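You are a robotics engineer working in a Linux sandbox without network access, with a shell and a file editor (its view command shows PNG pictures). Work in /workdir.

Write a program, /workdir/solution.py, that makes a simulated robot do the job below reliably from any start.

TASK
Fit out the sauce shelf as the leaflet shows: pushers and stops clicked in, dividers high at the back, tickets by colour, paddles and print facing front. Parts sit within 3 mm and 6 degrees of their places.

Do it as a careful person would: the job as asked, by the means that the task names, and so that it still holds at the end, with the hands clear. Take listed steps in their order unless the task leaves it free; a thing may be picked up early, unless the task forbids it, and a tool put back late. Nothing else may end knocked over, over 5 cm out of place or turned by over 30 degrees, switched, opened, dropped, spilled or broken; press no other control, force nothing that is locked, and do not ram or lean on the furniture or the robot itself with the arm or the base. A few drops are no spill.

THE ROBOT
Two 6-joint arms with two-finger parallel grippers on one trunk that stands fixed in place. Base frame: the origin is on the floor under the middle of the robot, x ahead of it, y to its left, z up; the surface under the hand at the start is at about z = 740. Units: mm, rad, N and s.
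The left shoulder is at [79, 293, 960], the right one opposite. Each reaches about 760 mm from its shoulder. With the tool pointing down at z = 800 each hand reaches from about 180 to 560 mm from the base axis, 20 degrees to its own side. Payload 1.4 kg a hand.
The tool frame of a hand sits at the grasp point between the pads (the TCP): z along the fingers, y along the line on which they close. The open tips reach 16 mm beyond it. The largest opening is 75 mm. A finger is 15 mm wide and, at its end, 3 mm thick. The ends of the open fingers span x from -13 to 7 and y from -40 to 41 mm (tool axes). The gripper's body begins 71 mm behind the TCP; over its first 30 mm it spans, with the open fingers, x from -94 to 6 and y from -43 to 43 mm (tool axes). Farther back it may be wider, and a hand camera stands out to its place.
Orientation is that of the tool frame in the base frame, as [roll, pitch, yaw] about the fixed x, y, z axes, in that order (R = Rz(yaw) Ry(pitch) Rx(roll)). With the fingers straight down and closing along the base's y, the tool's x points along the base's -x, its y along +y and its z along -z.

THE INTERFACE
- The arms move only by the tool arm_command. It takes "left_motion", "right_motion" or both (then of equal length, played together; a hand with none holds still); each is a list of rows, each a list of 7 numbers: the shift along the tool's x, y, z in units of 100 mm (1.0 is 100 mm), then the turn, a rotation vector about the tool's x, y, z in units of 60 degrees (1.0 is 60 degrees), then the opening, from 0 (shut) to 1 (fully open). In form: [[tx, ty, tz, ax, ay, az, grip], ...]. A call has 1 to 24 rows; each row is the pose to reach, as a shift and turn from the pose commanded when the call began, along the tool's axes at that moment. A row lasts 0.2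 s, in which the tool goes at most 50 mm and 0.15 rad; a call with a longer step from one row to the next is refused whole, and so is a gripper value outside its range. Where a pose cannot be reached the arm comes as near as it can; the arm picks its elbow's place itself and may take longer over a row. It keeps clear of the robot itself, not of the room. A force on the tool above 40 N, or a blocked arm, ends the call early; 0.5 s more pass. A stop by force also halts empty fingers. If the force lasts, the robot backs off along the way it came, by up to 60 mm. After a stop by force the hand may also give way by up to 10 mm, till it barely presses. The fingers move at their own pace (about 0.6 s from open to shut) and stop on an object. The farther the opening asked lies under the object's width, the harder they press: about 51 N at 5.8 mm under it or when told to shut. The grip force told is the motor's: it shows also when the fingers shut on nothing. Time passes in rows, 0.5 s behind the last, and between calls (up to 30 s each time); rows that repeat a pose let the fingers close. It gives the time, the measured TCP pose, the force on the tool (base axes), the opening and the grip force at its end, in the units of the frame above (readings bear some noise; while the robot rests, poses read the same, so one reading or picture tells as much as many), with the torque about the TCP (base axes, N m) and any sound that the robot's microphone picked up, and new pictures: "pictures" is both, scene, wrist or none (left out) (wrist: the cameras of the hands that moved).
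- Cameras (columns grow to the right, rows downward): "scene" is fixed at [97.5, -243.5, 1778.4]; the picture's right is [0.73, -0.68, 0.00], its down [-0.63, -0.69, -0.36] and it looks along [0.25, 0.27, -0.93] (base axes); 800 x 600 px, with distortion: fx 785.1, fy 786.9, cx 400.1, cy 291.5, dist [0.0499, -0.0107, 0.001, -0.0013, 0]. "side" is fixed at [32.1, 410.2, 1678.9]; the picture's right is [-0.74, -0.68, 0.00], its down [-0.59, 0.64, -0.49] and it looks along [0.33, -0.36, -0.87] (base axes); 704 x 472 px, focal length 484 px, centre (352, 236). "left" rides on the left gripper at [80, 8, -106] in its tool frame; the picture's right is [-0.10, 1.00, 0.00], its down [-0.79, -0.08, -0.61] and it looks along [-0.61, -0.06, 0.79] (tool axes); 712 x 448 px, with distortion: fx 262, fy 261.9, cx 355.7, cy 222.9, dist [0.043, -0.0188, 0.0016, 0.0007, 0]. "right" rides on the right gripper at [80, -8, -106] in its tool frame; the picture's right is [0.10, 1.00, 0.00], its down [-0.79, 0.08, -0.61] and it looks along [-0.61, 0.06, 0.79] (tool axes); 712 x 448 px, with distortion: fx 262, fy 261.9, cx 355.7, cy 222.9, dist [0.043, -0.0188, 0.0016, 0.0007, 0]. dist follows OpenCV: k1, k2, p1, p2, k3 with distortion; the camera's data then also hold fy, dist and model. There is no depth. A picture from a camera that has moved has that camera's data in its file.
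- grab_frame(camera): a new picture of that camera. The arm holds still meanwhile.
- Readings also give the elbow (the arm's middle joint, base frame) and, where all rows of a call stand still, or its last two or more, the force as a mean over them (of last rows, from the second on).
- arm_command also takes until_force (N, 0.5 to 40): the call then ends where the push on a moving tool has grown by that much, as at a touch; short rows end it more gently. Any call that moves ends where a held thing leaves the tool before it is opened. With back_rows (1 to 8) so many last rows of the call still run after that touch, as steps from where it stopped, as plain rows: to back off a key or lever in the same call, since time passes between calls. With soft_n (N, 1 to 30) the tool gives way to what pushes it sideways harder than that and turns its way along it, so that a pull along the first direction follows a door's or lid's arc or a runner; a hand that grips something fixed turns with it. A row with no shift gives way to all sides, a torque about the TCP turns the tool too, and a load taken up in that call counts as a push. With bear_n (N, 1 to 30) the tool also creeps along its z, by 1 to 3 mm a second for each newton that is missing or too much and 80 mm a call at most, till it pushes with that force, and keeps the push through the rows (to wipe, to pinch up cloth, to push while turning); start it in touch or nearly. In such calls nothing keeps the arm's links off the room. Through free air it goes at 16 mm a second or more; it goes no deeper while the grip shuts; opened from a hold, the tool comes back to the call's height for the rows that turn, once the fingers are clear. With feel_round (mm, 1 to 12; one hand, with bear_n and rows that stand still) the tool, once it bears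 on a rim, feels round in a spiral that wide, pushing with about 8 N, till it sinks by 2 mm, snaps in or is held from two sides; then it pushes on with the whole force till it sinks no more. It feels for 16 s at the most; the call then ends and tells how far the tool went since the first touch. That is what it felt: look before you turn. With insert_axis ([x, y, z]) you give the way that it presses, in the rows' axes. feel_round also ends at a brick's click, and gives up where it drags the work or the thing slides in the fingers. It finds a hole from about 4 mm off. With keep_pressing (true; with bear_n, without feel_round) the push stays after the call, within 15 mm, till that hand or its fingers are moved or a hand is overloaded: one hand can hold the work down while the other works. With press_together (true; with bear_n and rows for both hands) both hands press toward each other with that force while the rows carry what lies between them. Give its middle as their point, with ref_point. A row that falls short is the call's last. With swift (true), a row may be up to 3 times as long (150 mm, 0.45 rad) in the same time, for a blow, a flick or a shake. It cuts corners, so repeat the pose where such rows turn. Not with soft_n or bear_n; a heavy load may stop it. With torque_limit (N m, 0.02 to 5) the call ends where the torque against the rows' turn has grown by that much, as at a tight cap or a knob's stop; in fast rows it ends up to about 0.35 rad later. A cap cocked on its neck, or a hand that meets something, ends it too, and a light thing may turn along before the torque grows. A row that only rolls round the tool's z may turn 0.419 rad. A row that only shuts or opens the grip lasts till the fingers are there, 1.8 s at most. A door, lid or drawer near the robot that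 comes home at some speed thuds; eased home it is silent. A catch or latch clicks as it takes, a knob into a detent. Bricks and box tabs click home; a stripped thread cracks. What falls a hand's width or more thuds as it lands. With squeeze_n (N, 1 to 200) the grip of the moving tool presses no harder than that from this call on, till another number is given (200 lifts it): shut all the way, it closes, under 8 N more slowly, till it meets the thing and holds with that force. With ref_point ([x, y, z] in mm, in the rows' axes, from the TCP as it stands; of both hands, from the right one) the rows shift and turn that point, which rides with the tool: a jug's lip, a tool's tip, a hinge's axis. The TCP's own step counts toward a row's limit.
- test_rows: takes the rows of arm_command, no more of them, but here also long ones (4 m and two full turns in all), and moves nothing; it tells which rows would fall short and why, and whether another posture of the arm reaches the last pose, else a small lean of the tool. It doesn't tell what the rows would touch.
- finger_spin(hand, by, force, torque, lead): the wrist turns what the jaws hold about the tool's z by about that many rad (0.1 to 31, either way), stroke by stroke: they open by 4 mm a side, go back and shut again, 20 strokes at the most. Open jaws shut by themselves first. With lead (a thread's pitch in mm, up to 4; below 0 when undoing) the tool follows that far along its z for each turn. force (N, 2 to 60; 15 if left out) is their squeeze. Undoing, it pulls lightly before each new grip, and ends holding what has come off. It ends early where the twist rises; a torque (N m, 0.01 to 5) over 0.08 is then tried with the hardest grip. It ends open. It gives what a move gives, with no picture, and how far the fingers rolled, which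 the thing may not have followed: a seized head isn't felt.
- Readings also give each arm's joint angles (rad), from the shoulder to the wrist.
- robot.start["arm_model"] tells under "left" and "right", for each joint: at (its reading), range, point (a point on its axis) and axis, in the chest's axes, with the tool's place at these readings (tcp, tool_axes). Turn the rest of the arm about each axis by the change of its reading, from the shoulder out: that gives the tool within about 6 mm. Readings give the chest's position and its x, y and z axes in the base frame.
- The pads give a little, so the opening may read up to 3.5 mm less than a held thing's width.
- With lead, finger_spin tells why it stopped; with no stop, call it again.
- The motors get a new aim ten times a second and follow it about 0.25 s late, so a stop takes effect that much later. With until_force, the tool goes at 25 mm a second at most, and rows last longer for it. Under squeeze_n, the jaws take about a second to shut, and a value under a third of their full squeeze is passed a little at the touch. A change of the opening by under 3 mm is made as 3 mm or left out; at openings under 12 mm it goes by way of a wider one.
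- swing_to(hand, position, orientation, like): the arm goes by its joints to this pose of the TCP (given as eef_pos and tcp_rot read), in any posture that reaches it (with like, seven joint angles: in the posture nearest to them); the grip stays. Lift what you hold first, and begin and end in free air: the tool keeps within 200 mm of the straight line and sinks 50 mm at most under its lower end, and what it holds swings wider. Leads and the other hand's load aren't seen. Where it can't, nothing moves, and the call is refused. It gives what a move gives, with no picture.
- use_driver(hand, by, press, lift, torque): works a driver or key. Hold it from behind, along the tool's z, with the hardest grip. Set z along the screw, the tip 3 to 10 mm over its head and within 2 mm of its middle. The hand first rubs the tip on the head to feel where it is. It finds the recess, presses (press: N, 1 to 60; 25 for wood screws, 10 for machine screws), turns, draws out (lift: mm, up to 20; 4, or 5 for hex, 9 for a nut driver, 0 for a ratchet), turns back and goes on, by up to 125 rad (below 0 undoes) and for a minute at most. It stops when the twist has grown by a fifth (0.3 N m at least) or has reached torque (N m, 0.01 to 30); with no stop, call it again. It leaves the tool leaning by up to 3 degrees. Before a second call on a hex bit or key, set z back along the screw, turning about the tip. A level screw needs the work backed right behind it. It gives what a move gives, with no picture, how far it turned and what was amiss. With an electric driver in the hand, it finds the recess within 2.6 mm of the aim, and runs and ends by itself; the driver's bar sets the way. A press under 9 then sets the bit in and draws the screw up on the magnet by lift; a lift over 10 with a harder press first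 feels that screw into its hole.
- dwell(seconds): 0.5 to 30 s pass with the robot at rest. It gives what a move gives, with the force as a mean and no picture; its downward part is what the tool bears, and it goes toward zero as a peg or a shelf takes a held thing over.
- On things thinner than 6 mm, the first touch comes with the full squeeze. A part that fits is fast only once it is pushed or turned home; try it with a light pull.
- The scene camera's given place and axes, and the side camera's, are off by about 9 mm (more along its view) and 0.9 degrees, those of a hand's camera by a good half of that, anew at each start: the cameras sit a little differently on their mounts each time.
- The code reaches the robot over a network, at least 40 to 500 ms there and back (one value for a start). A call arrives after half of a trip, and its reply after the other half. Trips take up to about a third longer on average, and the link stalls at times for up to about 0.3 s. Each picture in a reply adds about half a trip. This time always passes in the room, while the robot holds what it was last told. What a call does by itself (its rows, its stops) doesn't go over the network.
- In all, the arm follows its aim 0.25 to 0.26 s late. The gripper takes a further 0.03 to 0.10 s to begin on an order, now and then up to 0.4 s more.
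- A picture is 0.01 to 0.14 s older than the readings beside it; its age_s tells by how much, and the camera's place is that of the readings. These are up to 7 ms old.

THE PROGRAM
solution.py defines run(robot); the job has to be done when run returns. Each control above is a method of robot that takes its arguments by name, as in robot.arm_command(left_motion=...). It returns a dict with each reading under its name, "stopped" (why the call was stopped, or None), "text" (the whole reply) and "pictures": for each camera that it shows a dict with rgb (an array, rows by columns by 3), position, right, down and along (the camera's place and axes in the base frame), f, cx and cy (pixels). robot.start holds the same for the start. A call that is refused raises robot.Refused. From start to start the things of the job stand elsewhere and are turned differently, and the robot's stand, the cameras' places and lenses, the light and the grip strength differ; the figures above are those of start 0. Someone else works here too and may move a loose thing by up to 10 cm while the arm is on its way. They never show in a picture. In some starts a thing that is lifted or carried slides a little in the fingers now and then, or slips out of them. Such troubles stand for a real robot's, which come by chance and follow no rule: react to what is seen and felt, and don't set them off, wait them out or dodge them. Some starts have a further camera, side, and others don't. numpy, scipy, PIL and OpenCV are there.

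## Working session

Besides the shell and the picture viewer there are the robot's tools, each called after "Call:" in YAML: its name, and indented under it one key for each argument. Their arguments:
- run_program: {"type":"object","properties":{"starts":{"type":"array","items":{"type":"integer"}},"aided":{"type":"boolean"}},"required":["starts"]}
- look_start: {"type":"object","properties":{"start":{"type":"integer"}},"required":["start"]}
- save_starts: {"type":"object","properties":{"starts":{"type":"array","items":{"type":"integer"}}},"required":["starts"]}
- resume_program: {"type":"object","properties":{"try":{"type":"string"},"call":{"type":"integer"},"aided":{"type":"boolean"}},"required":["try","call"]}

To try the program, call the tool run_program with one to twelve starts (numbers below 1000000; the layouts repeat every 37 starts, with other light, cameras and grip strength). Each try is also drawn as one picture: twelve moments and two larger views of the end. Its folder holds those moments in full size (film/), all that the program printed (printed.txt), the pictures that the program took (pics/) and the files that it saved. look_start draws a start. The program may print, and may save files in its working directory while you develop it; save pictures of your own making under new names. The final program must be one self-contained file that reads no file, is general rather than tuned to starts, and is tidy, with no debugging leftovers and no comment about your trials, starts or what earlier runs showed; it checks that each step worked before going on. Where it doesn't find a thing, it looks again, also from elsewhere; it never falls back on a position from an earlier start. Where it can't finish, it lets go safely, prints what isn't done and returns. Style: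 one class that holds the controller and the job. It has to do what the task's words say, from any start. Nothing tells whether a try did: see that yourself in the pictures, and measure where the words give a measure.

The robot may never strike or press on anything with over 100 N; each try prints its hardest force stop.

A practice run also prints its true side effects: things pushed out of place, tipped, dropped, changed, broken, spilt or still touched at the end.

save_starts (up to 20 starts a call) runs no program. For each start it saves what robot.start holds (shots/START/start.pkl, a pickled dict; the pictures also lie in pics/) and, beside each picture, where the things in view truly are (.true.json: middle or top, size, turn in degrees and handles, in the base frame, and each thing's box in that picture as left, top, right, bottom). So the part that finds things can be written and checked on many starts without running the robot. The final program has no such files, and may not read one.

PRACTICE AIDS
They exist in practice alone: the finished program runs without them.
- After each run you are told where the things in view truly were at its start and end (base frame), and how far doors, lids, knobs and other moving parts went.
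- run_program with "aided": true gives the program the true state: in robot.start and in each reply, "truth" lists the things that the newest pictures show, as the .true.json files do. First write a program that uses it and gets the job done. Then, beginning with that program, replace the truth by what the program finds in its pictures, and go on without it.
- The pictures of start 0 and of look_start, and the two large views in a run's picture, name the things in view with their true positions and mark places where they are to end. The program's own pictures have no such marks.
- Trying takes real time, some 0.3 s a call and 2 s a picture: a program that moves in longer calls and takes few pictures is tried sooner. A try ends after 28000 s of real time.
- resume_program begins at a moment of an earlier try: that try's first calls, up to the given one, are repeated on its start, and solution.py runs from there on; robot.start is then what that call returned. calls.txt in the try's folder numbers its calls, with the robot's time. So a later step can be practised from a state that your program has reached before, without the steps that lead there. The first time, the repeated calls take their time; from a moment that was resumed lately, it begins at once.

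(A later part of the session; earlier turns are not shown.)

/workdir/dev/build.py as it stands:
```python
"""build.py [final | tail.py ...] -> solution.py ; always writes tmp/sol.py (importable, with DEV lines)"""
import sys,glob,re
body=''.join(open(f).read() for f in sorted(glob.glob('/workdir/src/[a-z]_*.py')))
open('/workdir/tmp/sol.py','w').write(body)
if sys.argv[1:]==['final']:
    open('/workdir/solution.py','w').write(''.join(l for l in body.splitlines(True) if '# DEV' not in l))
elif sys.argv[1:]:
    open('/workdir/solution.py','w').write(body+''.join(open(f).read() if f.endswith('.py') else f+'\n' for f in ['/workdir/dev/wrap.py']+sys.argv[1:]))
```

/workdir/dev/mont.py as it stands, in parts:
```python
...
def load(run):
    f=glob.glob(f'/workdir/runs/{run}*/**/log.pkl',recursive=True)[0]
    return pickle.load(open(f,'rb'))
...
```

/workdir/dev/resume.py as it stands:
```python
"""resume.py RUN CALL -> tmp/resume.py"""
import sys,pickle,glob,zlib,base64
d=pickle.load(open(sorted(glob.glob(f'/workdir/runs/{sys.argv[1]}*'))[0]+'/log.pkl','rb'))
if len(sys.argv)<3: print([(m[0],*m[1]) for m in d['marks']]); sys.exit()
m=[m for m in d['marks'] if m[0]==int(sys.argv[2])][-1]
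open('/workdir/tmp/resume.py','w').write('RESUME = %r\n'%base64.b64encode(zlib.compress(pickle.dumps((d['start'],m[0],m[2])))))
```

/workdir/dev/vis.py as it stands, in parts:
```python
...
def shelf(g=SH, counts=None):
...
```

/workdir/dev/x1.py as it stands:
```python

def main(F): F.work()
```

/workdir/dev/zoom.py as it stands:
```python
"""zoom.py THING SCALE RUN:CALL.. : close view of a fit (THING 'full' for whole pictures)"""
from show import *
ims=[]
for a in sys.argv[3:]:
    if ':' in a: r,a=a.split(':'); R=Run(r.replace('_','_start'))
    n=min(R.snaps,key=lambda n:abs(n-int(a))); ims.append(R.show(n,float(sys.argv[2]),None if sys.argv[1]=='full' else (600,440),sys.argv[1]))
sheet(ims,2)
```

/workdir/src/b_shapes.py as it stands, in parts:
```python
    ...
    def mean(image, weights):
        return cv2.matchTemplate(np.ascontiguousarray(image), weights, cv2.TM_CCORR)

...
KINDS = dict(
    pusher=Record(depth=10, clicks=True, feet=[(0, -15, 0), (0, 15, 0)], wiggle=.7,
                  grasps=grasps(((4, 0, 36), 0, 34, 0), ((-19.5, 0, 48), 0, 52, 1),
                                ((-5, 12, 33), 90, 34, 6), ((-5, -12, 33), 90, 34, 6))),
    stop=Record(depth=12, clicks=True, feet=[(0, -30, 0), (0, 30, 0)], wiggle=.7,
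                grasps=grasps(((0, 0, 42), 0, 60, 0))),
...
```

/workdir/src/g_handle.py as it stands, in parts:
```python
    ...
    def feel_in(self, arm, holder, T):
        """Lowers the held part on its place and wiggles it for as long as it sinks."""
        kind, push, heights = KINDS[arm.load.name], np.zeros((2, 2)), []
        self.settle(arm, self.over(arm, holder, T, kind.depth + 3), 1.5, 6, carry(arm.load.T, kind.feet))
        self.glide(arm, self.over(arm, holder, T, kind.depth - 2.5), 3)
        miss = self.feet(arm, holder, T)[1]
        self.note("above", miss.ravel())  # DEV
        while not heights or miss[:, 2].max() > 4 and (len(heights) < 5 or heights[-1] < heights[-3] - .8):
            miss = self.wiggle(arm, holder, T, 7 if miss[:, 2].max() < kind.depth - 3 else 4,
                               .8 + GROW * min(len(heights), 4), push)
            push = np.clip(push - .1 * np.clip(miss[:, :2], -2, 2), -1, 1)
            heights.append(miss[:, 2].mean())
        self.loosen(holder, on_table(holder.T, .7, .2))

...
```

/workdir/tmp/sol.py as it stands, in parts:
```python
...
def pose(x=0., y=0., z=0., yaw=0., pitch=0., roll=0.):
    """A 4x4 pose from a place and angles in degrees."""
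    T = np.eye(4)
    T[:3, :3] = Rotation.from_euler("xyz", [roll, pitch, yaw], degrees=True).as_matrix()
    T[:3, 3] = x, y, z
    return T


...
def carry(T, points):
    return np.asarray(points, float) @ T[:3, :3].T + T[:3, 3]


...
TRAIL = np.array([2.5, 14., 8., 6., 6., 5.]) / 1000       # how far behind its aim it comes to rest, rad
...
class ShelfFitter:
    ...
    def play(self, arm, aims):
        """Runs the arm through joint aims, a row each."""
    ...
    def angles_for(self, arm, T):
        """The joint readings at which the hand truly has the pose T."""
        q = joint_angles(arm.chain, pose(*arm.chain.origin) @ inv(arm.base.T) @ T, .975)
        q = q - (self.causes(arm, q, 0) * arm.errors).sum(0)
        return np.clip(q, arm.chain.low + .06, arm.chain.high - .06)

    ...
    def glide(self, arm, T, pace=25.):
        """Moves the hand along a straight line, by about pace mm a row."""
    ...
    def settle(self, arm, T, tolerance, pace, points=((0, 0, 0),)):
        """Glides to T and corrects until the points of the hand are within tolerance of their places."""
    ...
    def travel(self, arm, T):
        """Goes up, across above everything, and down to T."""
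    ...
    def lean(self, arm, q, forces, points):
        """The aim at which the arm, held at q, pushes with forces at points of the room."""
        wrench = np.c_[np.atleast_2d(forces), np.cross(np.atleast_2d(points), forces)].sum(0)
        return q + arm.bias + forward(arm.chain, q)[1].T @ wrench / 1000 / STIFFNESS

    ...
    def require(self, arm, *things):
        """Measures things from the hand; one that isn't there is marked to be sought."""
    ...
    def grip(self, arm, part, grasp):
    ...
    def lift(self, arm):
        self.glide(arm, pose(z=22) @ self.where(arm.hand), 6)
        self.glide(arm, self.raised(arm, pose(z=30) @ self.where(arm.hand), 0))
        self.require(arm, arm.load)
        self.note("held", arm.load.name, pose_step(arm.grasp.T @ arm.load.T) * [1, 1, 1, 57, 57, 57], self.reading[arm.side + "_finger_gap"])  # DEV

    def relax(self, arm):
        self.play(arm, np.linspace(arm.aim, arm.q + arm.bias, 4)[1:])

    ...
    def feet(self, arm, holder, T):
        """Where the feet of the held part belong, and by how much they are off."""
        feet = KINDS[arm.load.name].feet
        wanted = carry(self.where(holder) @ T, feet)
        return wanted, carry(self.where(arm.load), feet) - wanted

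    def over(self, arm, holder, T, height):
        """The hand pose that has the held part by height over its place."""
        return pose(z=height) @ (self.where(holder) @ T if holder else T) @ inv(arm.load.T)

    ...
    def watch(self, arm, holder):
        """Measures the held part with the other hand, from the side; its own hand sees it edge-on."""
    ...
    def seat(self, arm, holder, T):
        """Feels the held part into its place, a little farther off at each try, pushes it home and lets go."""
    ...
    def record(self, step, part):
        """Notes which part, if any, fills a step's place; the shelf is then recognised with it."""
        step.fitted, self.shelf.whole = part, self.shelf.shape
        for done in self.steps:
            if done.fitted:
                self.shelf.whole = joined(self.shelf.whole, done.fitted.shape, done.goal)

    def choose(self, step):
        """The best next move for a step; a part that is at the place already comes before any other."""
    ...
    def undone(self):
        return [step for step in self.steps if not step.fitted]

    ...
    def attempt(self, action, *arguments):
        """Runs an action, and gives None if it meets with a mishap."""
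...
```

```bash
cd /workdir && export OMP_NUM_THREADS=1; cat > dev/wig.py <<'E'

VARIANTS = dict(A=(.8, .2, 0, 0, 0), B=(.7, .05, 1, .6, 0), C=(.5, .05, 1, .6, .6), D=(.3, 0, 1.2, .7, 1), E=(.6, 0, 1.5, 1.2, 0))
def wig(self, arm, holder, T, down, size, push, r, t):
    kind, (wanted, miss) = KINDS[arm.load.name], self.feet(arm, holder, T)
    H = self.over(arm, holder, T, miss[:, 2].mean())
    angles = self.random.normal(self.random.uniform(0, 2 * np.pi), norm(kind.feet[0]) / (140 if r else 70), 2) + np.pi / 2 * np.arange(4)[:, None]
    rings = np.concatenate([np.dstack([np.cos(angles), np.sin(angles)]), np.zeros((1, 2, 2))])
    qs = np.array([self.angles_for(arm, pose(*r * ring.mean(0)) @ H) for ring in rings])
    qs = qs + t * TRAIL * np.tanh((qs - qs[-1]) / .002)
    self.play(arm, [self.lean(arm, q, np.c_[push + size * kind.wiggle * ring, -down * (.5 + np.clip((miss[:, 2] - miss[:, 2].mean()) / 3, -.5, .5))], wanted) for q, ring in zip(qs, rings)])
    return self.feet(arm, holder, T)[1]
def feel(self, arm, holder, T, V):
    kind, push, heights, far = KINDS[arm.load.name], np.zeros((2, 2)), [], 0
    self.settle(arm, self.over(arm, holder, T, kind.depth + 3), 1.5, 6, carry(arm.load.T, kind.feet))
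    self.glide(arm, self.over(arm, holder, T, kind.depth - 2.5), 3)
    miss = self.feet(arm, holder, T)[1]
    while not heights or miss[:, 2].max() > 5 and (len(heights) < 5 or heights[-1] < heights[-3] - .8):
        k = min(len(heights), 4)
        miss = wig(self, arm, holder, T, 7 if miss[:, 2].max() < kind.depth - 3 else 4, V[0] + V[1] * k, push, V[2] + V[3] * k, V[4])
        push = np.clip(push - .1 * np.clip(miss[:, :2], -2, 2), -1, 1)
        heights.append(miss[:, 2].mean()); far = max(far, norm(miss[:, :2], axis=1).max())
    return len(heights) if miss[:, 2].max() <= 5 else 0, far
def trial(F):
    step = F.undone()[0]; F.move = move = F.choose(step); part, arm, (holder, T) = move.part, move.arm, move.target; kind = KINDS[part.name]
    F.grip(arm, part, move.grasp); F.lift(arm); F.travel(arm, F.over(arm, holder, T, kind.depth + 14))
    if part.name in ('divider', 'header'): F.require(arm, holder, part); F.watch(arm, holder)
    res = {k: [] for k in VARIANTS}; S = F.shelf.T
    for a in np.arange(8) * np.pi / 4:
        for k, V in VARIANTS.items():
            F.require(arm, holder, part)
            res[k].append(F.attempt(feel, F, arm, holder, pose(2.5 * np.cos(a), 2.5 * np.sin(a)) @ T, V) or (-1, 0))
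            F.relax(arm); F.glide(arm, F.over(arm, holder, T, kind.depth + 11), 6)
    print(part.name, arm.side, move.grasp.T[:3, 2], 'shelf moved', (F.shelf.T - S)[:2, 3])
    for k, r in res.items(): print(k, [x[0] for x in r], 'far %.1f' % max(x[1] for x in r))
    F.seat(arm, holder, T); F.record(step, part)
E
echo 'def main(F):
    trial(F); F.proceed(); trial(F); trial(F)' > tmp/t1.py; python dev/resume.py 030_start118 443; python dev/build.py tmp/resume.py dev/wig.py tmp/t1.py
```

```text
(no output)
```

Call:
resume_program:
  try: "030_start118"
  call: 443

```text
start 118: the program ran to its end; ended at 2877 s after 1424 calls; force stops 0; side effects: none; picture: runs/034_start118/film.png
truly, at the start (base frame, mm): lane divider middle [500.0, 281.0, 775.0], turned -90.0 degrees; lane divider middle [500.0, 323.0, 775.0], turned -90.0 degrees; lane divider middle [500.0, 365.0, 775.0], turned -90.0 degrees; lane divider middle [500.0, 407.0, 775.0], turned -90.0 degrees; marinara ticket middle [565.0, -283.0, 758.0], turned -90.0 degrees; pesto ticket middle [625.0, -283.0, 758.0], turned -90.0 degrees; alfredo ticket middle [505.0, -283.0, 758.0], turned -90.0 degrees; header sign middle [500.0, 453.0, 800.0], turned 0.0 degrees; pusher middle [375.0, -144.0, 769.0], turned -79.0 degrees; front stop middle [505.0, -187.0, 766.0], turned -90.0 degrees; pusher middle [357.0, -228.0, 759.0], turned 179.0 degrees; front stop middle [565.0, -187.0, 766.0], turned -90.0 degrees; pusher middle [358.0, -324.0, 769.0], turned -116.0 degrees; front stop middle [625.0, -187.0, 766.0], turned -90.0 degrees; sealed dip cup middle [385.0, 598.0, 760.0], turned -90.0 degrees; frozen spinach stromboli middle [525.0, 598.0, 756.0], turned -93.0 degrees
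truly, at the end (base frame, mm): lane divider middle [465.0, -73.0, 785.0], turned -89.0 degrees; lane divider middle [464.0, 15.0, 785.0], turned -89.0 degrees; lane divider middle [463.0, 102.0, 785.0], turned -89.0 degrees; lane divider middle [462.0, 191.0, 785.0], turned -89.0 degrees; marinara ticket middle [357.0, 145.0, 768.0], turned -90.0 degrees; pesto ticket middle [358.0, 58.0, 768.0], turned -89.0 degrees; alfredo ticket middle [359.0, -31.0, 768.0], turned -89.0 degrees; header sign middle [565.0, 60.0, 810.0], turned -89.0 degrees; pusher middle [508.0, 147.0, 783.0], turned -89.0 degrees; front stop middle [384.0, 145.0, 776.0], turned -90.0 degrees; pusher middle [510.0, -29.0, 783.0], turned -89.0 degrees; front stop middle [385.0, 57.0, 776.0], turned -89.0 degrees; pusher middle [509.0, 59.0, 783.0], turned -91.0 degrees; front stop middle [386.0, -31.0, 776.0], turned -89.0 degrees; sauce shelf middle [464.0, 58.0, 752.0], turned -89.0 degrees; sauce shelf leaflet middle [852.0, 69.0, 873.0], turned -86.0 degrees
truly, parts that move: brown pizza box left front ear turns from 90 (shut) to 0 (open) degrees: 0 at the start, 0 to 0 on the way, 0 at the end
ticket right [ 0.5   0.   -0.87] shelf moved [-1.03  0.24]
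A [2, 2, 2, 2, 4, 3, 5, 2] far 4.2
B [3, 1, 1, 2, 3, 6, 3, 5] far 4.1
C [1, 5, 6, 0, 4, 4, 5, 1] far 3.5
D [4, 6, 0, 0, 0, 2, 5, 1] far 3.0
E [3, 4, 5, 3, 0, 4, 2, 2] far 4.3
ticket right [ 0.38  0.   -0.92] shelf moved [-1.24 -0.56]
A [5, 2, 0, 0, 6, 6, 3, 2] far 9.8
B [2, 7, 0, 0, 0, 0, 0, 0] far 3.5
C [2, 6, 2, 0, 0, 0, 0, 0] far 2.7
D [4, 2, 1, 0, 0, 3, 5, 2] far 3.4
E [2, 6, 2, 3, 0, 0, 2, 2] far 3.9
header left [-0.   -0.71 -0.71] shelf moved [ 0.37 -0.1 ]
A [1, 1, 1, 1, 1, 1, 1, 2] far 4.3
B [5, 1, 1, 2, 2, 2, 1, 1] far 3.6
C [3, 5, 1, 1, 1, 1, 1, 2] far 5.5
D [0, 0, 2, 1, 2, 1, 1, 3] far 5.0
E [3, 3, 0, 3, 2, 2, 2, 4] far 5.2
calls 1867 robot t 2876.7 real 2446 in calls 2404
```

```bash
cd /workdir && export OMP_NUM_THREADS=1; sed -i '/^GROW = /d' src/b_shapes.py; sed -i 's/\.8 + GROW \* min/.8 + .2 * min/' src/g_handle.py; python dev/build.py dev/x1.py; cat dev/seats.py
```

```text
"""seats.py RUNGLOB.. : per kind: attempts, wiggles, miss when in"""
import sys,glob,re,numpy as np,collections
np.set_printoptions(precision=1,suppress=True,linewidth=200)
D=collections.defaultdict(list)
for a in sys.argv[1:]:
  for f in sorted(glob.glob(f'/workdir/runs/{a}*/log.txt')):
    for l in open(f):
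        w=l.split()
        if len(w)<2: continue
        if w[1]=='move': kind=w[2][:-1]; W=[]; A=0
        if w[1]=='above': A+=1; W=[]
        if w[1]=='wiggle': m=np.array(re.findall(r'\[([^\]]*)\]',l)[1].split(),float).reshape(2,3); W.append((float(w[2]),m.mean(0)))
        if w[1]=='sits' and W:
            ins=[m for d,m in W if m[2]<7]
            D[kind].append([A,len(W),*(ins[0] if ins else W[-1][1]),*W[-1][1]]); W=[]
for k,v in D.items():
    v=np.array(v); print(k,len(v),'attempts',v[:,0].astype(int),'\n   wiggles %.1f'%v[:,1].mean(),'first in',v[:,2:4].mean(0),'+-',v[:,2:4].std(0),'last',v[:,5:].mean(0),'+-',v[:,5:].std(0))
```

Call:
run_program:
  starts: [37,43,45,11,107,2]

```text
start 37: the program ran to its end; ended at 2481 s after 1073 calls; force stops 0; side effects: none; picture: runs/035_start37/film.png
truly, at the start (base frame, mm): lane divider middle [400.0, 281.0, 775.0], turned -90.0 degrees; lane divider middle [400.0, 323.0, 775.0], turned -90.0 degrees; lane divider middle [400.0, 365.0, 775.0], turned -90.0 degrees; lane divider middle [400.0, 407.0, 775.0], turned -90.0 degrees; marinara ticket middle [465.0, -283.0, 758.0], turned -90.0 degrees; pesto ticket middle [525.0, -283.0, 758.0], turned -90.0 degrees; alfredo ticket middle [405.0, -283.0, 758.0], turned -90.0 degrees; header sign middle [400.0, 453.0, 800.0], turned 0.0 degrees; pusher middle [301.0, -149.0, 769.0], turned -97.0 degrees; front stop middle [405.0, -187.0, 766.0], turned -90.0 degrees; pusher middle [259.0, -238.0, 769.0], turned -63.0 degrees; front stop middle [465.0, -187.0, 766.0], turned -90.0 degrees; pusher middle [307.0, -332.0, 759.0], turned -147.0 degrees; front stop middle [525.0, -187.0, 766.0], turned -90.0 degrees; sauce shelf middle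 [410.0, 60.0, 752.0], turned -90.0 degrees; sauce shelf leaflet middle [703.0, -1.0, 873.0], turned -91.0 degrees
truly, at the end (base frame, mm): lane divider middle [409.0, -73.0, 785.0], turned -90.0 degrees; lane divider middle [409.0, 16.0, 785.0], turned -90.0 degrees; lane divider middle [408.0, 105.0, 791.0], turned -89.0 degrees; lane divider middle [401.0, 424.0, 754.0], turned -164.0 degrees; marinara ticket middle [465.0, -283.0, 758.0], turned -90.0 degrees; pesto ticket middle [525.0, -283.0, 758.0], turned -90.0 degrees; alfredo ticket middle [405.0, -283.0, 758.0], turned -90.0 degrees; header sign middle [400.0, 462.0, 800.0], turned 0.0 degrees; pusher middle [455.0, 148.0, 783.0], turned -90.0 degrees; front stop middle [330.0, 148.0, 776.0], turned -90.0 degrees; pusher middle [455.0, 60.0, 783.0], turned -90.0 degrees; front stop middle [331.0, 60.0, 776.0], turned -90.0 degrees; pusher middle [455.0, -28.0, 783.0], turned -90.0 degrees; front stop middle [331.0, -28.0, 776.0], turned -90.0 degrees; sealed dip cup middle [285.0, 598.0, 760.0], turned -90.0 degrees; frozen spinach stromboli middle [425.0, 598.0, 756.0], turned -93.0 degrees
Mishap: the left arm stopped short (stopped in row 2 (left hand): the held thing left the tool; the commanded pose is now the measured one)
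Mishap: a divider is nowhere to be seen
Mishap: a divider is nowhere to be seen
Mishap: a divider is nowhere to be seen
Mishap: a divider is nowhere to be seen
Mishap: a divider is nowhere to be seen
Mishap: a divider is nowhere to be seen
Mishap: a divider is nowhere to be seen
Mishap: a divider is nowhere to be seen
Mishap: a divider is nowhere to be seen
Not fitted: divider, ticket, ticket, ticket, header
calls 1073 robot t 2480.6 real 2202 in calls 1345

start 43: the program ran to its end; ended at 1107 s after 676 calls; force stops 0; side effects: none; picture: runs/035_start43/film.png
truly, at the start (base frame, mm): lane divider middle [400.0, 231.0, 775.0], turned -90.0 degrees; lane divider middle [400.0, 273.0, 775.0], turned -90.0 degrees; lane divider middle [400.0, 315.0, 775.0], turned -90.0 degrees; lane divider middle [400.0, 357.0, 775.0], turned -90.0 degrees; marinara ticket middle [465.0, -333.0, 758.0], turned -90.0 degrees; pesto ticket middle [525.0, -333.0, 758.0], turned -90.0 degrees; alfredo ticket middle [405.0, -333.0, 758.0], turned -90.0 degrees; header sign middle [400.0, 403.0, 800.0], turned 0.0 degrees; pusher middle [330.0, -209.0, 769.0], turned -90.0 degrees; front stop middle [405.0, -237.0, 766.0], turned -90.0 degrees; pusher middle [241.0, -276.0, 769.0], turned -105.0 degrees; front stop middle [465.0, -237.0, 766.0], turned -90.0 degrees; pusher middle [248.0, -380.0, 769.0], turned -110.0 degrees; front stop middle [525.0, -237.0, 766.0], turned -90.0 degrees; sauce shelf middle [410.0, 10.0, 752.0], turned -90.0 degrees; sauce shelf leaflet middle [690.0, -46.0, 873.0], turned -88.0 degrees
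truly, at the end (base frame, mm): lane divider middle [409.0, -121.0, 785.0], turned -90.0 degrees; lane divider middle [409.0, -34.0, 785.0], turned -90.0 degrees; lane divider middle [409.0, 54.0, 785.0], turned -90.0 degrees; lane divider middle [410.0, 142.0, 785.0], turned -90.0 degrees; marinara ticket middle [304.0, 99.0, 768.0], turned -90.0 degrees; pesto ticket middle [525.0, -333.0, 758.0], turned -90.0 degrees; alfredo ticket middle [405.0, -333.0, 758.0], turned -90.0 degrees; header sign middle [400.0, 403.0, 800.0], turned 0.0 degrees; pusher middle [455.0, 98.0, 783.0], turned -90.0 degrees; front stop middle [331.0, 98.0, 776.0], turned -90.0 degrees; pusher middle [455.0, 10.0, 783.0], turned -90.0 degrees; front stop middle [331.0, 10.0, 776.0], turned -91.0 degrees; pusher middle [455.0, -78.0, 783.0], turned -90.0 degrees; front stop middle [331.0, -78.0, 776.0], turned -90.0 degrees; sealed dip cup middle [285.0, 548.0, 760.0], turned -90.0 degrees; frozen spinach stromboli middle [425.0, 548.0, 756.0], turned -93.0 degrees
Mishap: the pusher isn't where it was
Mishap: the right arm stopped short (out of reach)
Mishap: the right arm stopped short (out of reach)
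Mishap: the right arm stopped short (out of reach)
Mishap: the right arm stopped short (out of reach)
Mishap: the right arm stopped short (out of reach)
Mishap: the right arm stopped short (out of reach)
Mishap: the right arm stopped short (out of reach)
Mishap: the right arm stopped short (out of reach)
Mishap: the right arm stopped short (out of reach)
Not fitted: ticket, ticket, ticket, header
calls 676 robot t 1106.5 real 1066 in calls 960

start 45: the program ran to its end; ended at 781 s after 538 calls; force stops 0; side effects: none; picture: runs/035_start45/film.png
truly, at the start (base frame, mm): lane divider middle [400.0, 131.0, 775.0], turned -90.0 degrees; lane divider middle [400.0, 173.0, 775.0], turned -90.0 degrees; lane divider middle [400.0, 215.0, 775.0], turned -90.0 degrees; lane divider middle [400.0, 257.0, 775.0], turned -90.0 degrees; marinara ticket middle [465.0, -433.0, 758.0], turned -90.0 degrees; pesto ticket middle [525.0, -433.0, 758.0], turned -90.0 degrees; alfredo ticket middle [405.0, -433.0, 758.0], turned -90.0 degrees; header sign middle [400.0, 303.0, 800.0], turned 0.0 degrees; pusher middle [242.0, -247.0, 769.0], turned -69.0 degrees; front stop middle [405.0, -337.0, 766.0], turned -90.0 degrees; pusher middle [271.0, -371.0, 769.0], turned -101.0 degrees; front stop middle [465.0, -337.0, 766.0], turned -90.0 degrees; pusher middle [347.0, -456.0, 769.0], turned -76.0 degrees; front stop middle [525.0, -337.0, 766.0], turned -90.0 degrees; sauce shelf middle [410.0, -90.0, 752.0], turned -90.0 degrees; sauce shelf leaflet middle [678.0, -25.0, 873.0], turned -94.0 degrees
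truly, at the end (base frame, mm): lane divider middle [400.0, 131.0, 775.0], turned -90.0 degrees; lane divider middle [400.0, 173.0, 775.0], turned -90.0 degrees; lane divider middle [400.0, 215.0, 775.0], turned -90.0 degrees; lane divider middle [400.0, 257.0, 775.0], turned -90.0 degrees; marinara ticket middle [465.0, -433.0, 758.0], turned -90.0 degrees; pesto ticket middle [525.0, -433.0, 758.0], turned -90.0 degrees; alfredo ticket middle [405.0, -433.0, 758.0], turned -90.0 degrees; header sign middle [400.0, 303.0, 800.0], turned 0.0 degrees; pusher middle [456.0, -178.0, 783.0], turned -90.0 degrees; front stop middle [296.0, -58.0, 764.0], turned -75.0 degrees; pusher middle [455.0, -90.0, 783.0], turned -90.0 degrees; front stop middle [333.0, -5.0, 766.0], turned -85.0 degrees; pusher middle [455.0, -2.0, 783.0], turned -90.0 degrees; front stop middle [525.0, -337.0, 766.0], turned -90.0 degrees; sealed dip cup middle [285.0, 448.0, 760.0], turned -90.0 degrees; brown pizza box left front ear middle [254.0, 598.0, 741.0], turned to 0.0 degrees (shut 90.0, open 0.0)
truly, parts that move: brown pizza box left front ear turns from 90 (shut) to 0 (open) degrees: 0 at the start, 0 to 0 on the way, 0 at the end
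Mishap: the right arm stopped short (out of reach)
Mishap: the hand missed the stop
Mishap: the hand missed the stop
Mishap: the hand missed the stop
Mishap: the hand missed the stop
Mishap: the hand missed the stop
Mishap: the stop isn't where it was
Mishap: the stop doesn't go in
Mishap: the right arm stopped short (out of reach)
Mishap: the hand missed the stop
Not fitted: stop, stop, stop, divider, divider, divider, divider, ticket, ticket, ticket, header
calls 538 robot t 780.5 real 787 in calls 693

start 11: the program ran to its end; ended at 1316 s after 808 calls; force stops 0; side effects: none; picture: runs/035_start11/film.png
truly, at the start (base frame, mm): lane divider middle [550.0, 131.0, 775.0], turned -90.0 degrees; lane divider middle [550.0, 173.0, 775.0], turned -90.0 degrees; lane divider middle [550.0, 215.0, 775.0], turned -90.0 degrees; lane divider middle [550.0, 257.0, 775.0], turned -90.0 degrees; marinara ticket middle [615.0, -433.0, 758.0], turned -90.0 degrees; pesto ticket middle [675.0, -433.0, 758.0], turned -90.0 degrees; alfredo ticket middle [555.0, -433.0, 758.0], turned -90.0 degrees; header sign middle [550.0, 303.0, 800.0], turned 0.0 degrees; pusher middle [474.0, -315.0, 769.0], turned -75.0 degrees; front stop middle [555.0, -337.0, 766.0], turned -90.0 degrees; pusher middle [418.0, -397.0, 769.0], turned -123.0 degrees; front stop middle [615.0, -337.0, 766.0], turned -90.0 degrees; pusher middle [476.0, -479.0, 769.0], turned -85.0 degrees; front stop middle [675.0, -337.0, 766.0], turned -90.0 degrees; sealed dip cup middle [435.0, 448.0, 760.0], turned -90.0 degrees; brown pizza box left front ear middle [404.0, 598.0, 741.0], turned to 0.0 degrees (shut 90.0, open 0.0)
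truly, at the end (base frame, mm): lane divider middle [450.0, -226.0, 785.0], turned -93.0 degrees; lane divider middle [454.0, -138.0, 785.0], turned -93.0 degrees; lane divider middle [458.0, -50.0, 785.0], turned -93.0 degrees; lane divider middle [463.0, 38.0, 785.0], turned -93.0 degrees; marinara ticket middle [354.0, -1.0, 768.0], turned -93.0 degrees; pesto ticket middle [674.0, -433.0, 758.0], turned -90.0 degrees; alfredo ticket middle [555.0, -433.0, 758.0], turned -90.0 degrees; header sign middle [550.0, 303.0, 800.0], turned 0.0 degrees; pusher middle [506.0, -8.0, 783.0], turned -92.0 degrees; front stop middle [381.0, -2.0, 776.0], turned -93.0 degrees; pusher middle [502.0, -96.0, 783.0], turned -93.0 degrees; front stop middle [377.0, -90.0, 776.0], turned -93.0 degrees; pusher middle [497.0, -184.0, 783.0], turned -93.0 degrees; front stop middle [373.0, -178.0, 776.0], turned -93.0 degrees; sealed dip cup middle [435.0, 448.0, 760.0], turned -90.0 degrees; brown pizza box left front ear middle [404.0, 598.0, 741.0], turned to 0.0 degrees (shut 90.0, open 0.0)
truly, parts that move: brown pizza box left front ear turns from 90 (shut) to 0 (open) degrees: 0 at the start, 0 to 0 on the way, 0 at the end
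Mishap: the hand missed the stop
Mishap: the right arm stopped short (out of reach)
Mishap: the right arm stopped short (out of reach)
Mishap: the right arm stopped short (out of reach)
Mishap: the right arm stopped short (out of reach)
Mishap: the right arm stopped short (out of reach)
Mishap: the right arm stopped short (out of reach)
Mishap: the right arm stopped short (out of reach)
Mishap: the right arm stopped short (out of reach)
Mishap: the right arm stopped short (out of reach)
Not fitted: ticket, ticket, header
The shelf has not been pushed back to its place.
calls 808 robot t 1315.6 real 1270 in calls 1190

start 107: the program ran to its end; ended at 1122 s after 783 calls; force stops 0; side effects: none; picture: runs/035_start107/film.png
truly, at the start (base frame, mm): lane divider middle [500.0, 181.0, 775.0], turned -90.0 degrees; lane divider middle [500.0, 223.0, 775.0], turned -90.0 degrees; lane divider middle [500.0, 265.0, 775.0], turned -90.0 degrees; lane divider middle [500.0, 307.0, 775.0], turned -90.0 degrees; marinara ticket middle [565.0, -383.0, 758.0], turned -90.0 degrees; pesto ticket middle [625.0, -383.0, 758.0], turned -90.0 degrees; alfredo ticket middle [505.0, -383.0, 758.0], turned -90.0 degrees; header sign middle [500.0, 353.0, 800.0], turned 0.0 degrees; pusher middle [384.0, -263.0, 759.0], turned -112.0 degrees; front stop middle [505.0, -287.0, 766.0], turned -90.0 degrees; pusher middle [361.0, -338.0, 769.0], turned -91.0 degrees; front stop middle [565.0, -287.0, 766.0], turned -90.0 degrees; pusher middle [398.0, -423.0, 759.0], turned 119.0 degrees; front stop middle [625.0, -287.0, 766.0], turned -90.0 degrees; sealed dip cup middle [385.0, 498.0, 760.0], turned -90.0 degrees; frozen spinach stromboli middle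 [525.0, 498.0, 756.0], turned -93.0 degrees
truly, at the end (base frame, mm): lane divider middle [499.0, -169.0, 785.0], turned -90.0 degrees; lane divider middle [499.0, -82.0, 785.0], turned -90.0 degrees; lane divider middle [499.0, 6.0, 785.0], turned -90.0 degrees; lane divider middle [499.0, 94.0, 785.0], turned -90.0 degrees; marinara ticket middle [393.0, 50.0, 768.0], turned -90.0 degrees; pesto ticket middle [393.0, -38.0, 768.0], turned -90.0 degrees; alfredo ticket middle [393.0, -125.0, 768.0], turned -90.0 degrees; header sign middle [600.0, -38.0, 810.0], turned -90.0 degrees; pusher middle [545.0, -38.0, 783.0], turned -90.0 degrees; front stop middle [421.0, 50.0, 776.0], turned -90.0 degrees; pusher middle [545.0, 50.0, 783.0], turned -90.0 degrees; front stop middle [421.0, -38.0, 776.0], turned -90.0 degrees; pusher middle [545.0, -126.0, 783.0], turned -90.0 degrees; front stop middle [421.0, -126.0, 776.0], turned -90.0 degrees; sealed dip cup middle [385.0, 498.0, 760.0], turned -90.0 degrees; brown pizza box left front ear middle [354.0, 648.0, 741.0], turned to 0.0 degrees (shut 90.0, open 0.0)
truly, parts that move: brown pizza box left front ear turns from 90 (shut) to 0 (open) degrees: 0 at the start, 0 to 0 on the way, 0 at the end
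Mishap: the right arm stopped short (stopped in row 2 (right hand): the held thing left the tool; the commanded pose is now the measured one)
Mishap: the right arm stopped short (stopped in row 3 (right hand): the held thing left the tool; the commanded pose is now the measured one)
Mishap: a ticket doesn't sit right
calls 783 robot t 1121.6 real 1148 in calls 1046

start 2: the program ran to its end; ended at 1164 s after 696 calls; force stops 0; side effects: none; picture: runs/035_start2/film.png
truly, at the start (base frame, mm): lane divider middle [450.0, 331.0, 775.0], turned -90.0 degrees; lane divider middle [450.0, 373.0, 775.0], turned -90.0 degrees; lane divider middle [450.0, 415.0, 775.0], turned -90.0 degrees; lane divider middle [450.0, 457.0, 775.0], turned -90.0 degrees; marinara ticket middle [515.0, -233.0, 758.0], turned -90.0 degrees; pesto ticket middle [575.0, -233.0, 758.0], turned -90.0 degrees; alfredo ticket middle [455.0, -233.0, 758.0], turned -90.0 degrees; header sign middle [450.0, 503.0, 800.0], turned 0.0 degrees; pusher middle [288.0, -72.0, 769.0], turned -71.0 degrees; front stop middle [455.0, -137.0, 766.0], turned -90.0 degrees; pusher middle [298.0, -174.0, 769.0], turned -70.0 degrees; front stop middle [515.0, -137.0, 766.0], turned -90.0 degrees; pusher middle [379.0, -219.0, 769.0], turned -63.0 degrees; front stop middle [575.0, -137.0, 766.0], turned -90.0 degrees; sauce shelf middle [460.0, 110.0, 752.0], turned -90.0 degrees; punch carrier middle [495.0, -635.0, 751.0], turned -90.0 degrees
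truly, at the end (base frame, mm): lane divider middle [441.0, -22.0, 785.0], turned -90.0 degrees; lane divider middle [441.0, 65.0, 785.0], turned -90.0 degrees; lane divider middle [441.0, 153.0, 785.0], turned -90.0 degrees; lane divider middle [440.0, 241.0, 785.0], turned -90.0 degrees; marinara ticket middle [335.0, 196.0, 768.0], turned -90.0 degrees; pesto ticket middle [335.0, 109.0, 768.0], turned -90.0 degrees; alfredo ticket middle [335.0, 20.0, 768.0], turned -90.0 degrees; header sign middle [542.0, 110.0, 810.0], turned -90.0 degrees; pusher middle [486.0, 197.0, 783.0], turned -90.0 degrees; front stop middle [362.0, 197.0, 776.0], turned -90.0 degrees; pusher middle [487.0, 21.0, 783.0], turned -90.0 degrees; front stop middle [362.0, 109.0, 776.0], turned -90.0 degrees; pusher middle [487.0, 109.0, 783.0], turned -90.0 degrees; front stop middle [362.0, 21.0, 776.0], turned -90.0 degrees; sealed dip cup middle [335.0, 648.0, 760.0], turned -90.0 degrees; frozen spinach stromboli middle [475.0, 648.0, 756.0], turned -93.0 degrees
Mishap: the pusher isn't where it was
Mishap: the right arm stopped short (out of reach)
Mishap: a ticket doesn't sit right
Mishap: a ticket doesn't sit right
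Mishap: a ticket doesn't sit right
calls 696 robot t 1163.6 real 1080 in calls 961
```

```bash
cd /workdir; cat > dev/ev <<'E'
#!/bin/bash
# ev RUN [from [to]] : main events only
f=$(ls -d /workdir/runs/$1*|head -1)/log.txt
awk -F'[][]' -v a=${2:-0} -v b=${3:-99999} '$2+0>=a && $2+0<=b' $f | grep "${G:-move \|MISHAP\|stopped \[\|SLID\|watch\| gap }" | grep -v "MISHAP.*stopped short" | sed "s/  */ /g; s/\['t: [0-9.]*', //; s/hand out of reach, approached as far as the arm can//; s/, \"[a-z]* joints allow[^\"]*\"\]//; s/the arm would meet the robot's//; s/; the commanded pose is now the measured one//; s/\([0-9]\.[0-9]\)[0-9]/\1/g" | cut -c1-${W:-150}
E
chmod +x dev/ev; echo 43; dev/ev 035_start43 400 | head -8; echo 45; dev/ev 035_start45 130 | head -24; echo 11; dev/ev 035_start11 190 | grep -v divider | head -12; echo 107; dev/ev 035_start107 | grep -B1 -A2 "stopped\|MISHAP"; echo 2; dev/ev 035_start2 200| grep -B1 -A1 "stopped\|MISHAP"; echo 37; dev/ev 035_start37 330 | head -5
```

```text
43
[420] move divider3 left cost 7.6 [34.3 0. 59.1] [ 0.2 0. -0.9] to [ 0. 132. 11.] [1. 0. 0.] True
[450] move ticket0 right cost 7.3 [-5.6 0. 35.1] [ 0.2 0. -0.9] to [-106. 88. 10.] [1. 0. 0.] True
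[475] stopped "right : row 2 (row 2:  body; short by 13.0 mm and 0.02 rad)" [1.0 0.9 1.0 1.0 0.2 1.0]
[485] move ticket0 right cost 20.1 [-5.6 0. 35.1] [ 0.2 0. -0.9] to [-106. 88. 10.] [1. 0. 0.] True
[497] stopped "right : row 2 (row 2:  body; short by 6.0 mm and 0.07 rad)" [1.0 0.9 1.1 1.0 0.2 1.0]
[507] move ticket0 right cost 19.8 [-5.6 0. 35.1] [ 0.2 0. -0.9] to [-106. 88. 10.] [1. 0. 0.] True
[521] stopped "right : row 5 (row 5:  body; short by 17.0 mm and 0.0 rad)" [1.0 0.9 1.1 1.0 0.2 1.0]
[531] move ticket0 right cost 19.8 [-5.6 0. 35.1] [ 0.2 0. -0.9] to [-106. 88. 10.] [1. 0. 0.] True
45
[148] move stop0 right cost 5.3 [-3.3 0. 44.5] [ 0.1 0. -0.9] to [-79. 88. 10.] [1. 0. 0.] True
[211] stopped "right : row 1 (row 1:  body; short by 16.0 mm and 0.02 rad)" [0.8 0.6 1.7 0.7 0.1 0.9 ]
[221] move stop0 right cost 4.5 [-3.3 0. 44.5] [ 0.1 0. -0.9] to [-79. 88. 10.] [1. 0. 0.] True
[230] SLID stop0
[233] gap 0.0
[233] MISHAP the hand missed the stop
[239] move stop0 left cost 4.6 [-3. 0. 45.] [ 0. 0. -1.] to [-79. 88. 10.] [1. 0. 0.] True
[245] SLID stop0
[254] gap 0.0
[254] MISHAP the hand missed the stop
[260] move stop0 right cost 5.5 [-2.1 0. 45.6] [-0.2 0. -0.9] to [-79. 88. 10.] [1. 0. 0.] True
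[266] SLID stop0
[272] gap 0.0
[272] MISHAP the hand missed the stop
[278] move stop0 right cost 10.4 [-3.3 0. 44.5] [ 0.1 0. -0.9] to [-79. 88. 10.] [1. 0. 0.] True
[283] SLID stop0
[287] SLID stop0
[291] gap 0.0
[291] MISHAP the hand missed the stop
[297] move stop0 left cost 11.5 [-3. 0. 45.] [ 0. 0. -1.] to [-79. 88. 10.] [1. 0. 0.] True
[303] SLID stop0
[308] gap 0.0
[308] MISHAP the hand missed the stop
[314] move stop0 right cost 11.5 [-2.1 0. 45.6] [-0.2 0. -0.9] to [-79. 88. 10.] [1. 0. 0.] True
11
[216] move stop1 right cost 5.4 [-3.9 0. 43.6] [ 0.3 0. -0.9] to [-79. 0. 10.] [1. 0. 0.] True
[246] move stop2 right cost 16.4 [-4.1 0. 43.1] [ 0.5 0. -0.8] to [-79. -88. 10.] [1. 0. 0.] True
[256] SLID stop2
[261] gap 0.0
[261] MISHAP the hand missed the stop
[267] move stop2 right cost 29.9 [-4.2 0. 42.5] [ 0.6 0. -0.7] to [-79. -88. 10.] [1. 0. 0.] True
[315] stopped "right : row 2 (row 2:  body; short by 10.0 mm and 0.05 rad)" [0.5 0.2 2.3 0.1 0.2 0.3]
[325] move stop2 right cost 4.4 [-3.3 0. 44.5] [ 0.1 0. -0.9] to [-79. -88. 10.] [1. 0. 0.] True
[406] watch [-0.3 -0.3 3.6 -0.3 -0.5 4.0] [ 0.4 -1.4 0.4 0.4 -0.8 0.9]
[477] move ticket0 right cost 7.1 [-6.1 0. 34.1] [ 0.5 0. -0.8] to [-106. 88. 10.] [1. 0. 0.] True
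[510] stopped "right : row 3 (row 3:  body; short by 10.0 mm and 0.05 rad)" [0.9 0.5 1.7 0.5 0.3 0.8]
[520] move ticket0 left cost 17.9 [-6.2 0. 33.5] [ 0.6 0. -0.7] to [-106. 88. 10.] [1. 0. 0.] True
107
[78] move pusher2 right cost 8.4 [-23.4 0. 49.6] [ 0.3 0. -0.9] to [48. 88. 14.] [1. 0. 0.] True
[93] stopped "right joints allow a turn about the tool's z of: [2.29, -2.04]", 'stopped in row 2 (right hand): the held thing left the tool'] [-0.1 0.
[113] move pusher2 right cost 8.4 [-23.4 0. 49.6] [ 0.3 0. -0.9] to [48. 88. 14.] [1. 0. 0.] True
[141] move pusher1 right cost 13.9 [ 4. 0. 40.2] [-0.7 0. -0.7] to [ 380. -328.3 740. ] [0. 1. 0.] False
[161] stopped "right joints allow a turn about the tool's z of: [3.12, -1.07]", 'stopped in row 3 (right hand): the held thing left the tool'] [ 0.3 0
[179] move pusher1 right cost 5.6 [ 0.3 0. 38.1] [ 0.2 0. -0.9] to [48. 0. 14.] [1. 0. 0.] True
[210] move pusher0 right cost 18.7 [ 6.1 -0. 32.3] [-0.9 0. 0.2] to [ 380. -401.2 762. ] [-0. -0. 1.] False
--
[677] move header0 left cost 9.5 [ 0. 29.2 107.4] [-0. -0.7 -0.6] to [101. 0. 10.] [1. 0. 0.] True
[715] MISHAP a ticket doesn't sit right
[721] move ticket1 right cost 12.7 [-6.1 0. 34.1] [ 0.5 0. -0.8] to [-106. 0. 10.] [1. 0. 0.] True
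[725] SLID ticket1
2
[437] move ticket0 right cost 19.1 [-6.2 0. 33.5] [ 0.6 0. -0.7] to [-106. 88. 10.] [1. 0. 0.] True
[464] stopped "right : row 1 (row 1:  body; short by 16.0 mm and 0.05 rad)" [1.1 1.2 0.5 1.1 0.5 1.1]
[474] move ticket0 left cost 19.2 [-5.9 0. 34.6] [ 0.3 0. -0.9] to [-106. 88. 10.] [1. 0. 0.] True
--
[598] SLID ticket1
[598] MISHAP a ticket doesn't sit right
[604] move ticket1 left cost 51.2 [-6.1 0. 34.1] [ 0.5 0. -0.8] to [-106. 0. 10.] [1. 0. 0.] True
[632] MISHAP a ticket doesn't sit right
[638] move ticket1 left cost 13.5 [-5.9 0. 34.6] [ 0.3 0. -0.9] to [-106. 0. 10.] [1. 0. 0.] True
[643] SLID ticket1
[662] MISHAP a ticket doesn't sit right
[668] move ticket1 left cost 60.0 [-6.1 0. 34.1] [ 0.5 0. -0.8] to [-106. 0. 10.] [1. 0. 0.] True
37
[358] move divider2 left cost 4.9 [ 6.3 0. 52.1] [ 0.2 0. -0.9] to [ 0. 44. 11.] [1. 0. 0.] True
[377] SLID divider2
[389] move divider3 left cost 7.6 [34.3 0. 59.1] [ 0.2 0. -0.9] to [ 0. 132. 11.] [1. 0. 0.] True
[403] stopped "left joints allow a turn about the tool's z of: [1.75, -2.43]", 'stopped in row 2 (left hand): the held thing left the tool'] [0.2 0.4 
[491] MISHAP a divider is nowhere to be seen
```

```bash
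cd /workdir && export OMP_NUM_THREADS=1; G="above\|held\|grasp\|gauge\|fit stop\|wiggle [0-9][0-9]\|wiggle 7" W=95 dev/ev 035_start45 148 233; echo; G="grasp\|fit stop\|settle" W=95 dev/ev 035_start11 246 261; echo; G="fit ticket\|sits ticket" W=95 dev/ev 035_start2 585 600;  G="fit ticket\|sits ticket" W=95 dev/ev 035_start107 705 716; echo; G="above\|held\|gauge\|fit div\|wiggle\|sits" W=95 dev/ev 035_start37 370 389; python dev/zoom.py full 1 035_45:168 226 035_11:256 035_2:598
```

```text
[153] fit stop0 OK sh 1.0 n 90 blur 1.3 chi 1 [-0.1 -0.1 0.3 -0.1 -0.1 0.0]
[157] fit stop0 OK sh 1.0 n 97 blur 0.4 chi 2 [-0.2 0.0 0.3 -0. -0.0 -0.0]
[157] grasp stop [ 0.0 0.0 0.5 -0.1 -0.2 -0.0]
[162] fit stop0 OK sh 0.9 n 97 blur 1.8 chi 2 [-1.0 0.2 0.3 0.1 0.1 0.0]
[162] held stop [ 1.2 0.1 3.1 0.1 -0.3 0.0] 59.0
[167] fit stop0 OK sh 0.9 n 98 blur 1.1 chi 1 [-0.0 0.1 -0.0 0.0 0.2 0.0]
[172] above [ 1.3 1.0 12.5 1.3 1.0 12.8]
[177] gauge [12.4 11.0] [ 0.6 0. -0.8 0. 0.0 0. ]
[181] fit stop0 OK sh 0.9 n 101 blur 1.2 chi 17 [-1.4 -0.1 -1.4 -0.0 4.1 -0.0]
[183] above [ 0.0 1.3 10.3 0.2 1.3 10.7]
[188] gauge [10.4 9.7] [-0.4 -0. 0.5 -0. -0.0 -0. ]
[192] fit stop0 OK sh 0.9 n 101 blur 1.2 chi 22 [-2.6 0.4 -0.7 0.0 4.3 0.0]
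[194] above [-0.8 1.2 10.1 -0.8 1.2 10.4]
[199] gauge [10.1 10.3] [-0.6 0. 0.6 0.0 -0.0 0.0]
[203] fit stop0 OK sh 0.8 n 102 blur 1.3 chi 18 [-4.6 -0.0 0.4 -0.0 3.9 -0.0]
[205] above [ 0.5 0.6 10.5 0.5 0.6 10.9 ]
[209] wiggle 7 [ 3.4 -0.9 3.9 3.5 -0.9 3.5] [-0.5 0.0 -0.5 0.0] [0.8, 0.4, 0.5] None
[210] wiggle 14 [3.5 0.4 3.2 3.5 0.4 3.1] [0. 0. 0. 0.] [-1.5, -2.0, 10.8] None
[226] fit stop0 BAD sh 0.6 n 85 blur 1.8 chi 6 [ 0.1 -0.4 -3.1 0.4 -1.7 -0.1 ]
[226] fit stop0 OK sh 0.7 n 76 blur 4.3 chi 18 [ 0.6 -2.8 -6.5 4.8 0.7 1.4]
[230] fit stop0 BAD sh 0.1 n 96 blur 0.7 chi 18 [ 0.4 -0.0 2.7 -1.3 -2.6 -0.3]
[230] fit stop0 OK sh 0.7 n 85 blur 4.8 chi 11 [ 0.4 -2.0 3.6 -1.5 -15.1 -0.8]
[230] grasp stop [ 0.4 -0.3 1.5 -1.3 -15.2 -0.7]

[246] fit stop1 OK sh 0.8 n 97 blur 1.8 chi 0 [ 0.1 0.0 0.7 0.1 -0.7 -0.0]
[251] fit stop2 OK sh 1.0 n 95 blur 1.2 chi 4 [ 0.7 0.0 -0.0 -0.3 1.3 -0.1]
[253] settle [ 0.4 -1.7 1.5] [-1.2 0.0 -8.4 6.2 1.3 0.1] [ -0.1 7.6 -15.7 8.0 0.4 1.0]
[254] settle [ 0.3 0.2 -0.8 ] [ 1.3 -4.8 14.9 -12.9 -1.3 0.8] [ 0.5 7.4 -9.0 1.9 -0.2 1.1]
[256] fit stop2 BAD sh 0.0 n 95 blur 0.6 chi 64 [ 3.1 0.2 0.7 -0.0 0.5 -0.2]
[256] fit stop2 OK sh 0.9 n 95 blur 4.7 chi 5 [ 2.8 0.3 0.4 -0.0 3.3 -0.3]
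[256] grasp stop [ 1.2 0.9 0.3 -0. 3.3 -0.3]
[257] settle [ 7.3 -1.8 -6.1] [-1.7 5.3 15.4 -0.2 2.9 0.8] [-0.0 9.4 -8.6 0.9 0.8 1.7]
[258] settle [14.7 -1.6 6.0] [ -1.1 1.3 -19.4 6.8 -6.7 0.3] [-0.2 10.0 -8.8 3.9 -2.2 1.8]
[259] settle [11.9 -1.6 7.5] [-0.0 -6.8 -5.7 12.8 0.3 0.4] [-0.2 6.9 -8.8 9.6 -2.1 1.9]
[260] settle [13.6 -4.0 -1.6] [ -2.2 3.4 8.8 -19.0 2.5 -0.9] [-1.0 8.4 -8.8 2.9 -1.2 1.7]

[594] fit ticket1 BAD sh 0.5 n 59 blur 2.5 chi 27 [ 0.2 -1.0 6.0 1.4 3.2 0.1]
[594] fit ticket1 BAD sh 0.6 n 53 blur 5.8 chi 28 [-2.8 -3.4 -3.8 4.0 22.2 -0.4]
[594] fit ticket2 OK sh 0.9 n 44 blur 2.2 chi 1 [-0.0 -0.1 0.2 0.1 -0.4 0.3 ]
[598] fit ticket0 OK sh 0.9 n 42 blur 2.3 chi 1 [ 0.1 0. -0.4 -0.0 -0.3 -0.4]
[598] fit ticket1 BAD sh 0.4 n 73 blur 0.5 chi 6 [-0.0 0.4 2.1 -0.8 -2.3 0.2]
[598] fit ticket1 OK sh 0.7 n 35 blur 4.1 chi 8 [ 0.6 -0.1 -3.7 -0.7 -7.7 -1.9]
[598] sits ticket0 [ 0.0 0.0 -0.4] [-0.0 -0.3 -0.4]
[598] sits ticket1 [-0.4 -1.1 2.4] [ 0.7 -4.4 -1.6]
[598] sits ticket2 [-0.1 -0.1 0.2] [ 0.1 -0.3 0.3]
[711] fit ticket1 BAD sh 0.5 n 59 blur 2.5 chi 26 [ 0.2 -1.0 5.6 1.6 2.5 0.3]
[711] fit ticket1 BAD sh 0.5 n 42 blur 5.8 chi 7 [-0.4 -2.6 4.3 1.2 5.4 0.7]
[711] fit ticket2 OK sh 0.9 n 44 blur 2.2 chi 1 [-0.0 -0.1 0.2 0.1 -0.8 0.3]
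[715] fit ticket0 OK sh 0.9 n 43 blur 2.3 chi 1 [ 0.0 -0.0 -0.7 0.0 -0.7 -0.3]
[715] fit ticket1 OK sh 0.8 n 34 blur 0.7 chi 7 [-0.0 0.5 2.3 -0.9 -2.1 0.2]
[715] sits ticket0 [-0.1 -0.0 -0.8 ] [ 0.0 -0.7 -0.3 ]
[715] sits ticket1 [ 0.4 -0.7 7.9] [0.6 0.4 0.5]
[715] sits ticket2 [-0.2 -0.1 0.2] [ 0.1 -0.7 0.3]

[372] fit divider2 OK sh 1.0 n 81 blur 0.7 chi 1 [ 0.5 -0.0 0.1 0.0 -0.6 -0.1]
[372] held divider [-0.3 -0.0 -0.7 0.0 -0.8 -0.1] 4.1
[377] fit divider2 BAD sh 0.5 n 75 blur 0.5 chi 7 [ 0.9 -0.3 0.1 -0.0 -1.0 -0.2]
[377] fit divider2 OK sh 1.0 n 72 blur 2.7 chi 19 [ -1.2 -2.0 -10.5 -1.1 1.7 -0.0]
[380] above [-0. -0.3 10.0 -0.0 -0.4 10.7]
[381] wiggle 4 [-11.1 4.4 9. -11.2 4.6 2.7] [0. 0. 0. 0.] [-2.9, 2.4, 0.0] None
[382] wiggle 4 [ 3.8 -2.0 4.2 3.8 -2.0 6.7] [ 0.2 -0.2 0.2 -0.2] [0.5, -0.2, 1.4] None
[383] wiggle 7 [-1.7 0.8 2.1 -1.7 1.6 0.1] [0. 0. 0. 0.] [4.9, -1.8, 2.7] None
[384] wiggle 8 [ 0.0 2.0 -2.2 0.0 4.0 -2.5] [0. 0. 0. 0.] [-4.8, 2.1, 5.1] None
[389] fit divider2 OK sh 0.9 n 149 blur 3.4 chi 7 [-0. 0.8 0.6 -0.1 -0.3 0.6]
[389] sits divider2 [-0.2 0.9 0.7] [-0.1 -0.3 0.6]
```

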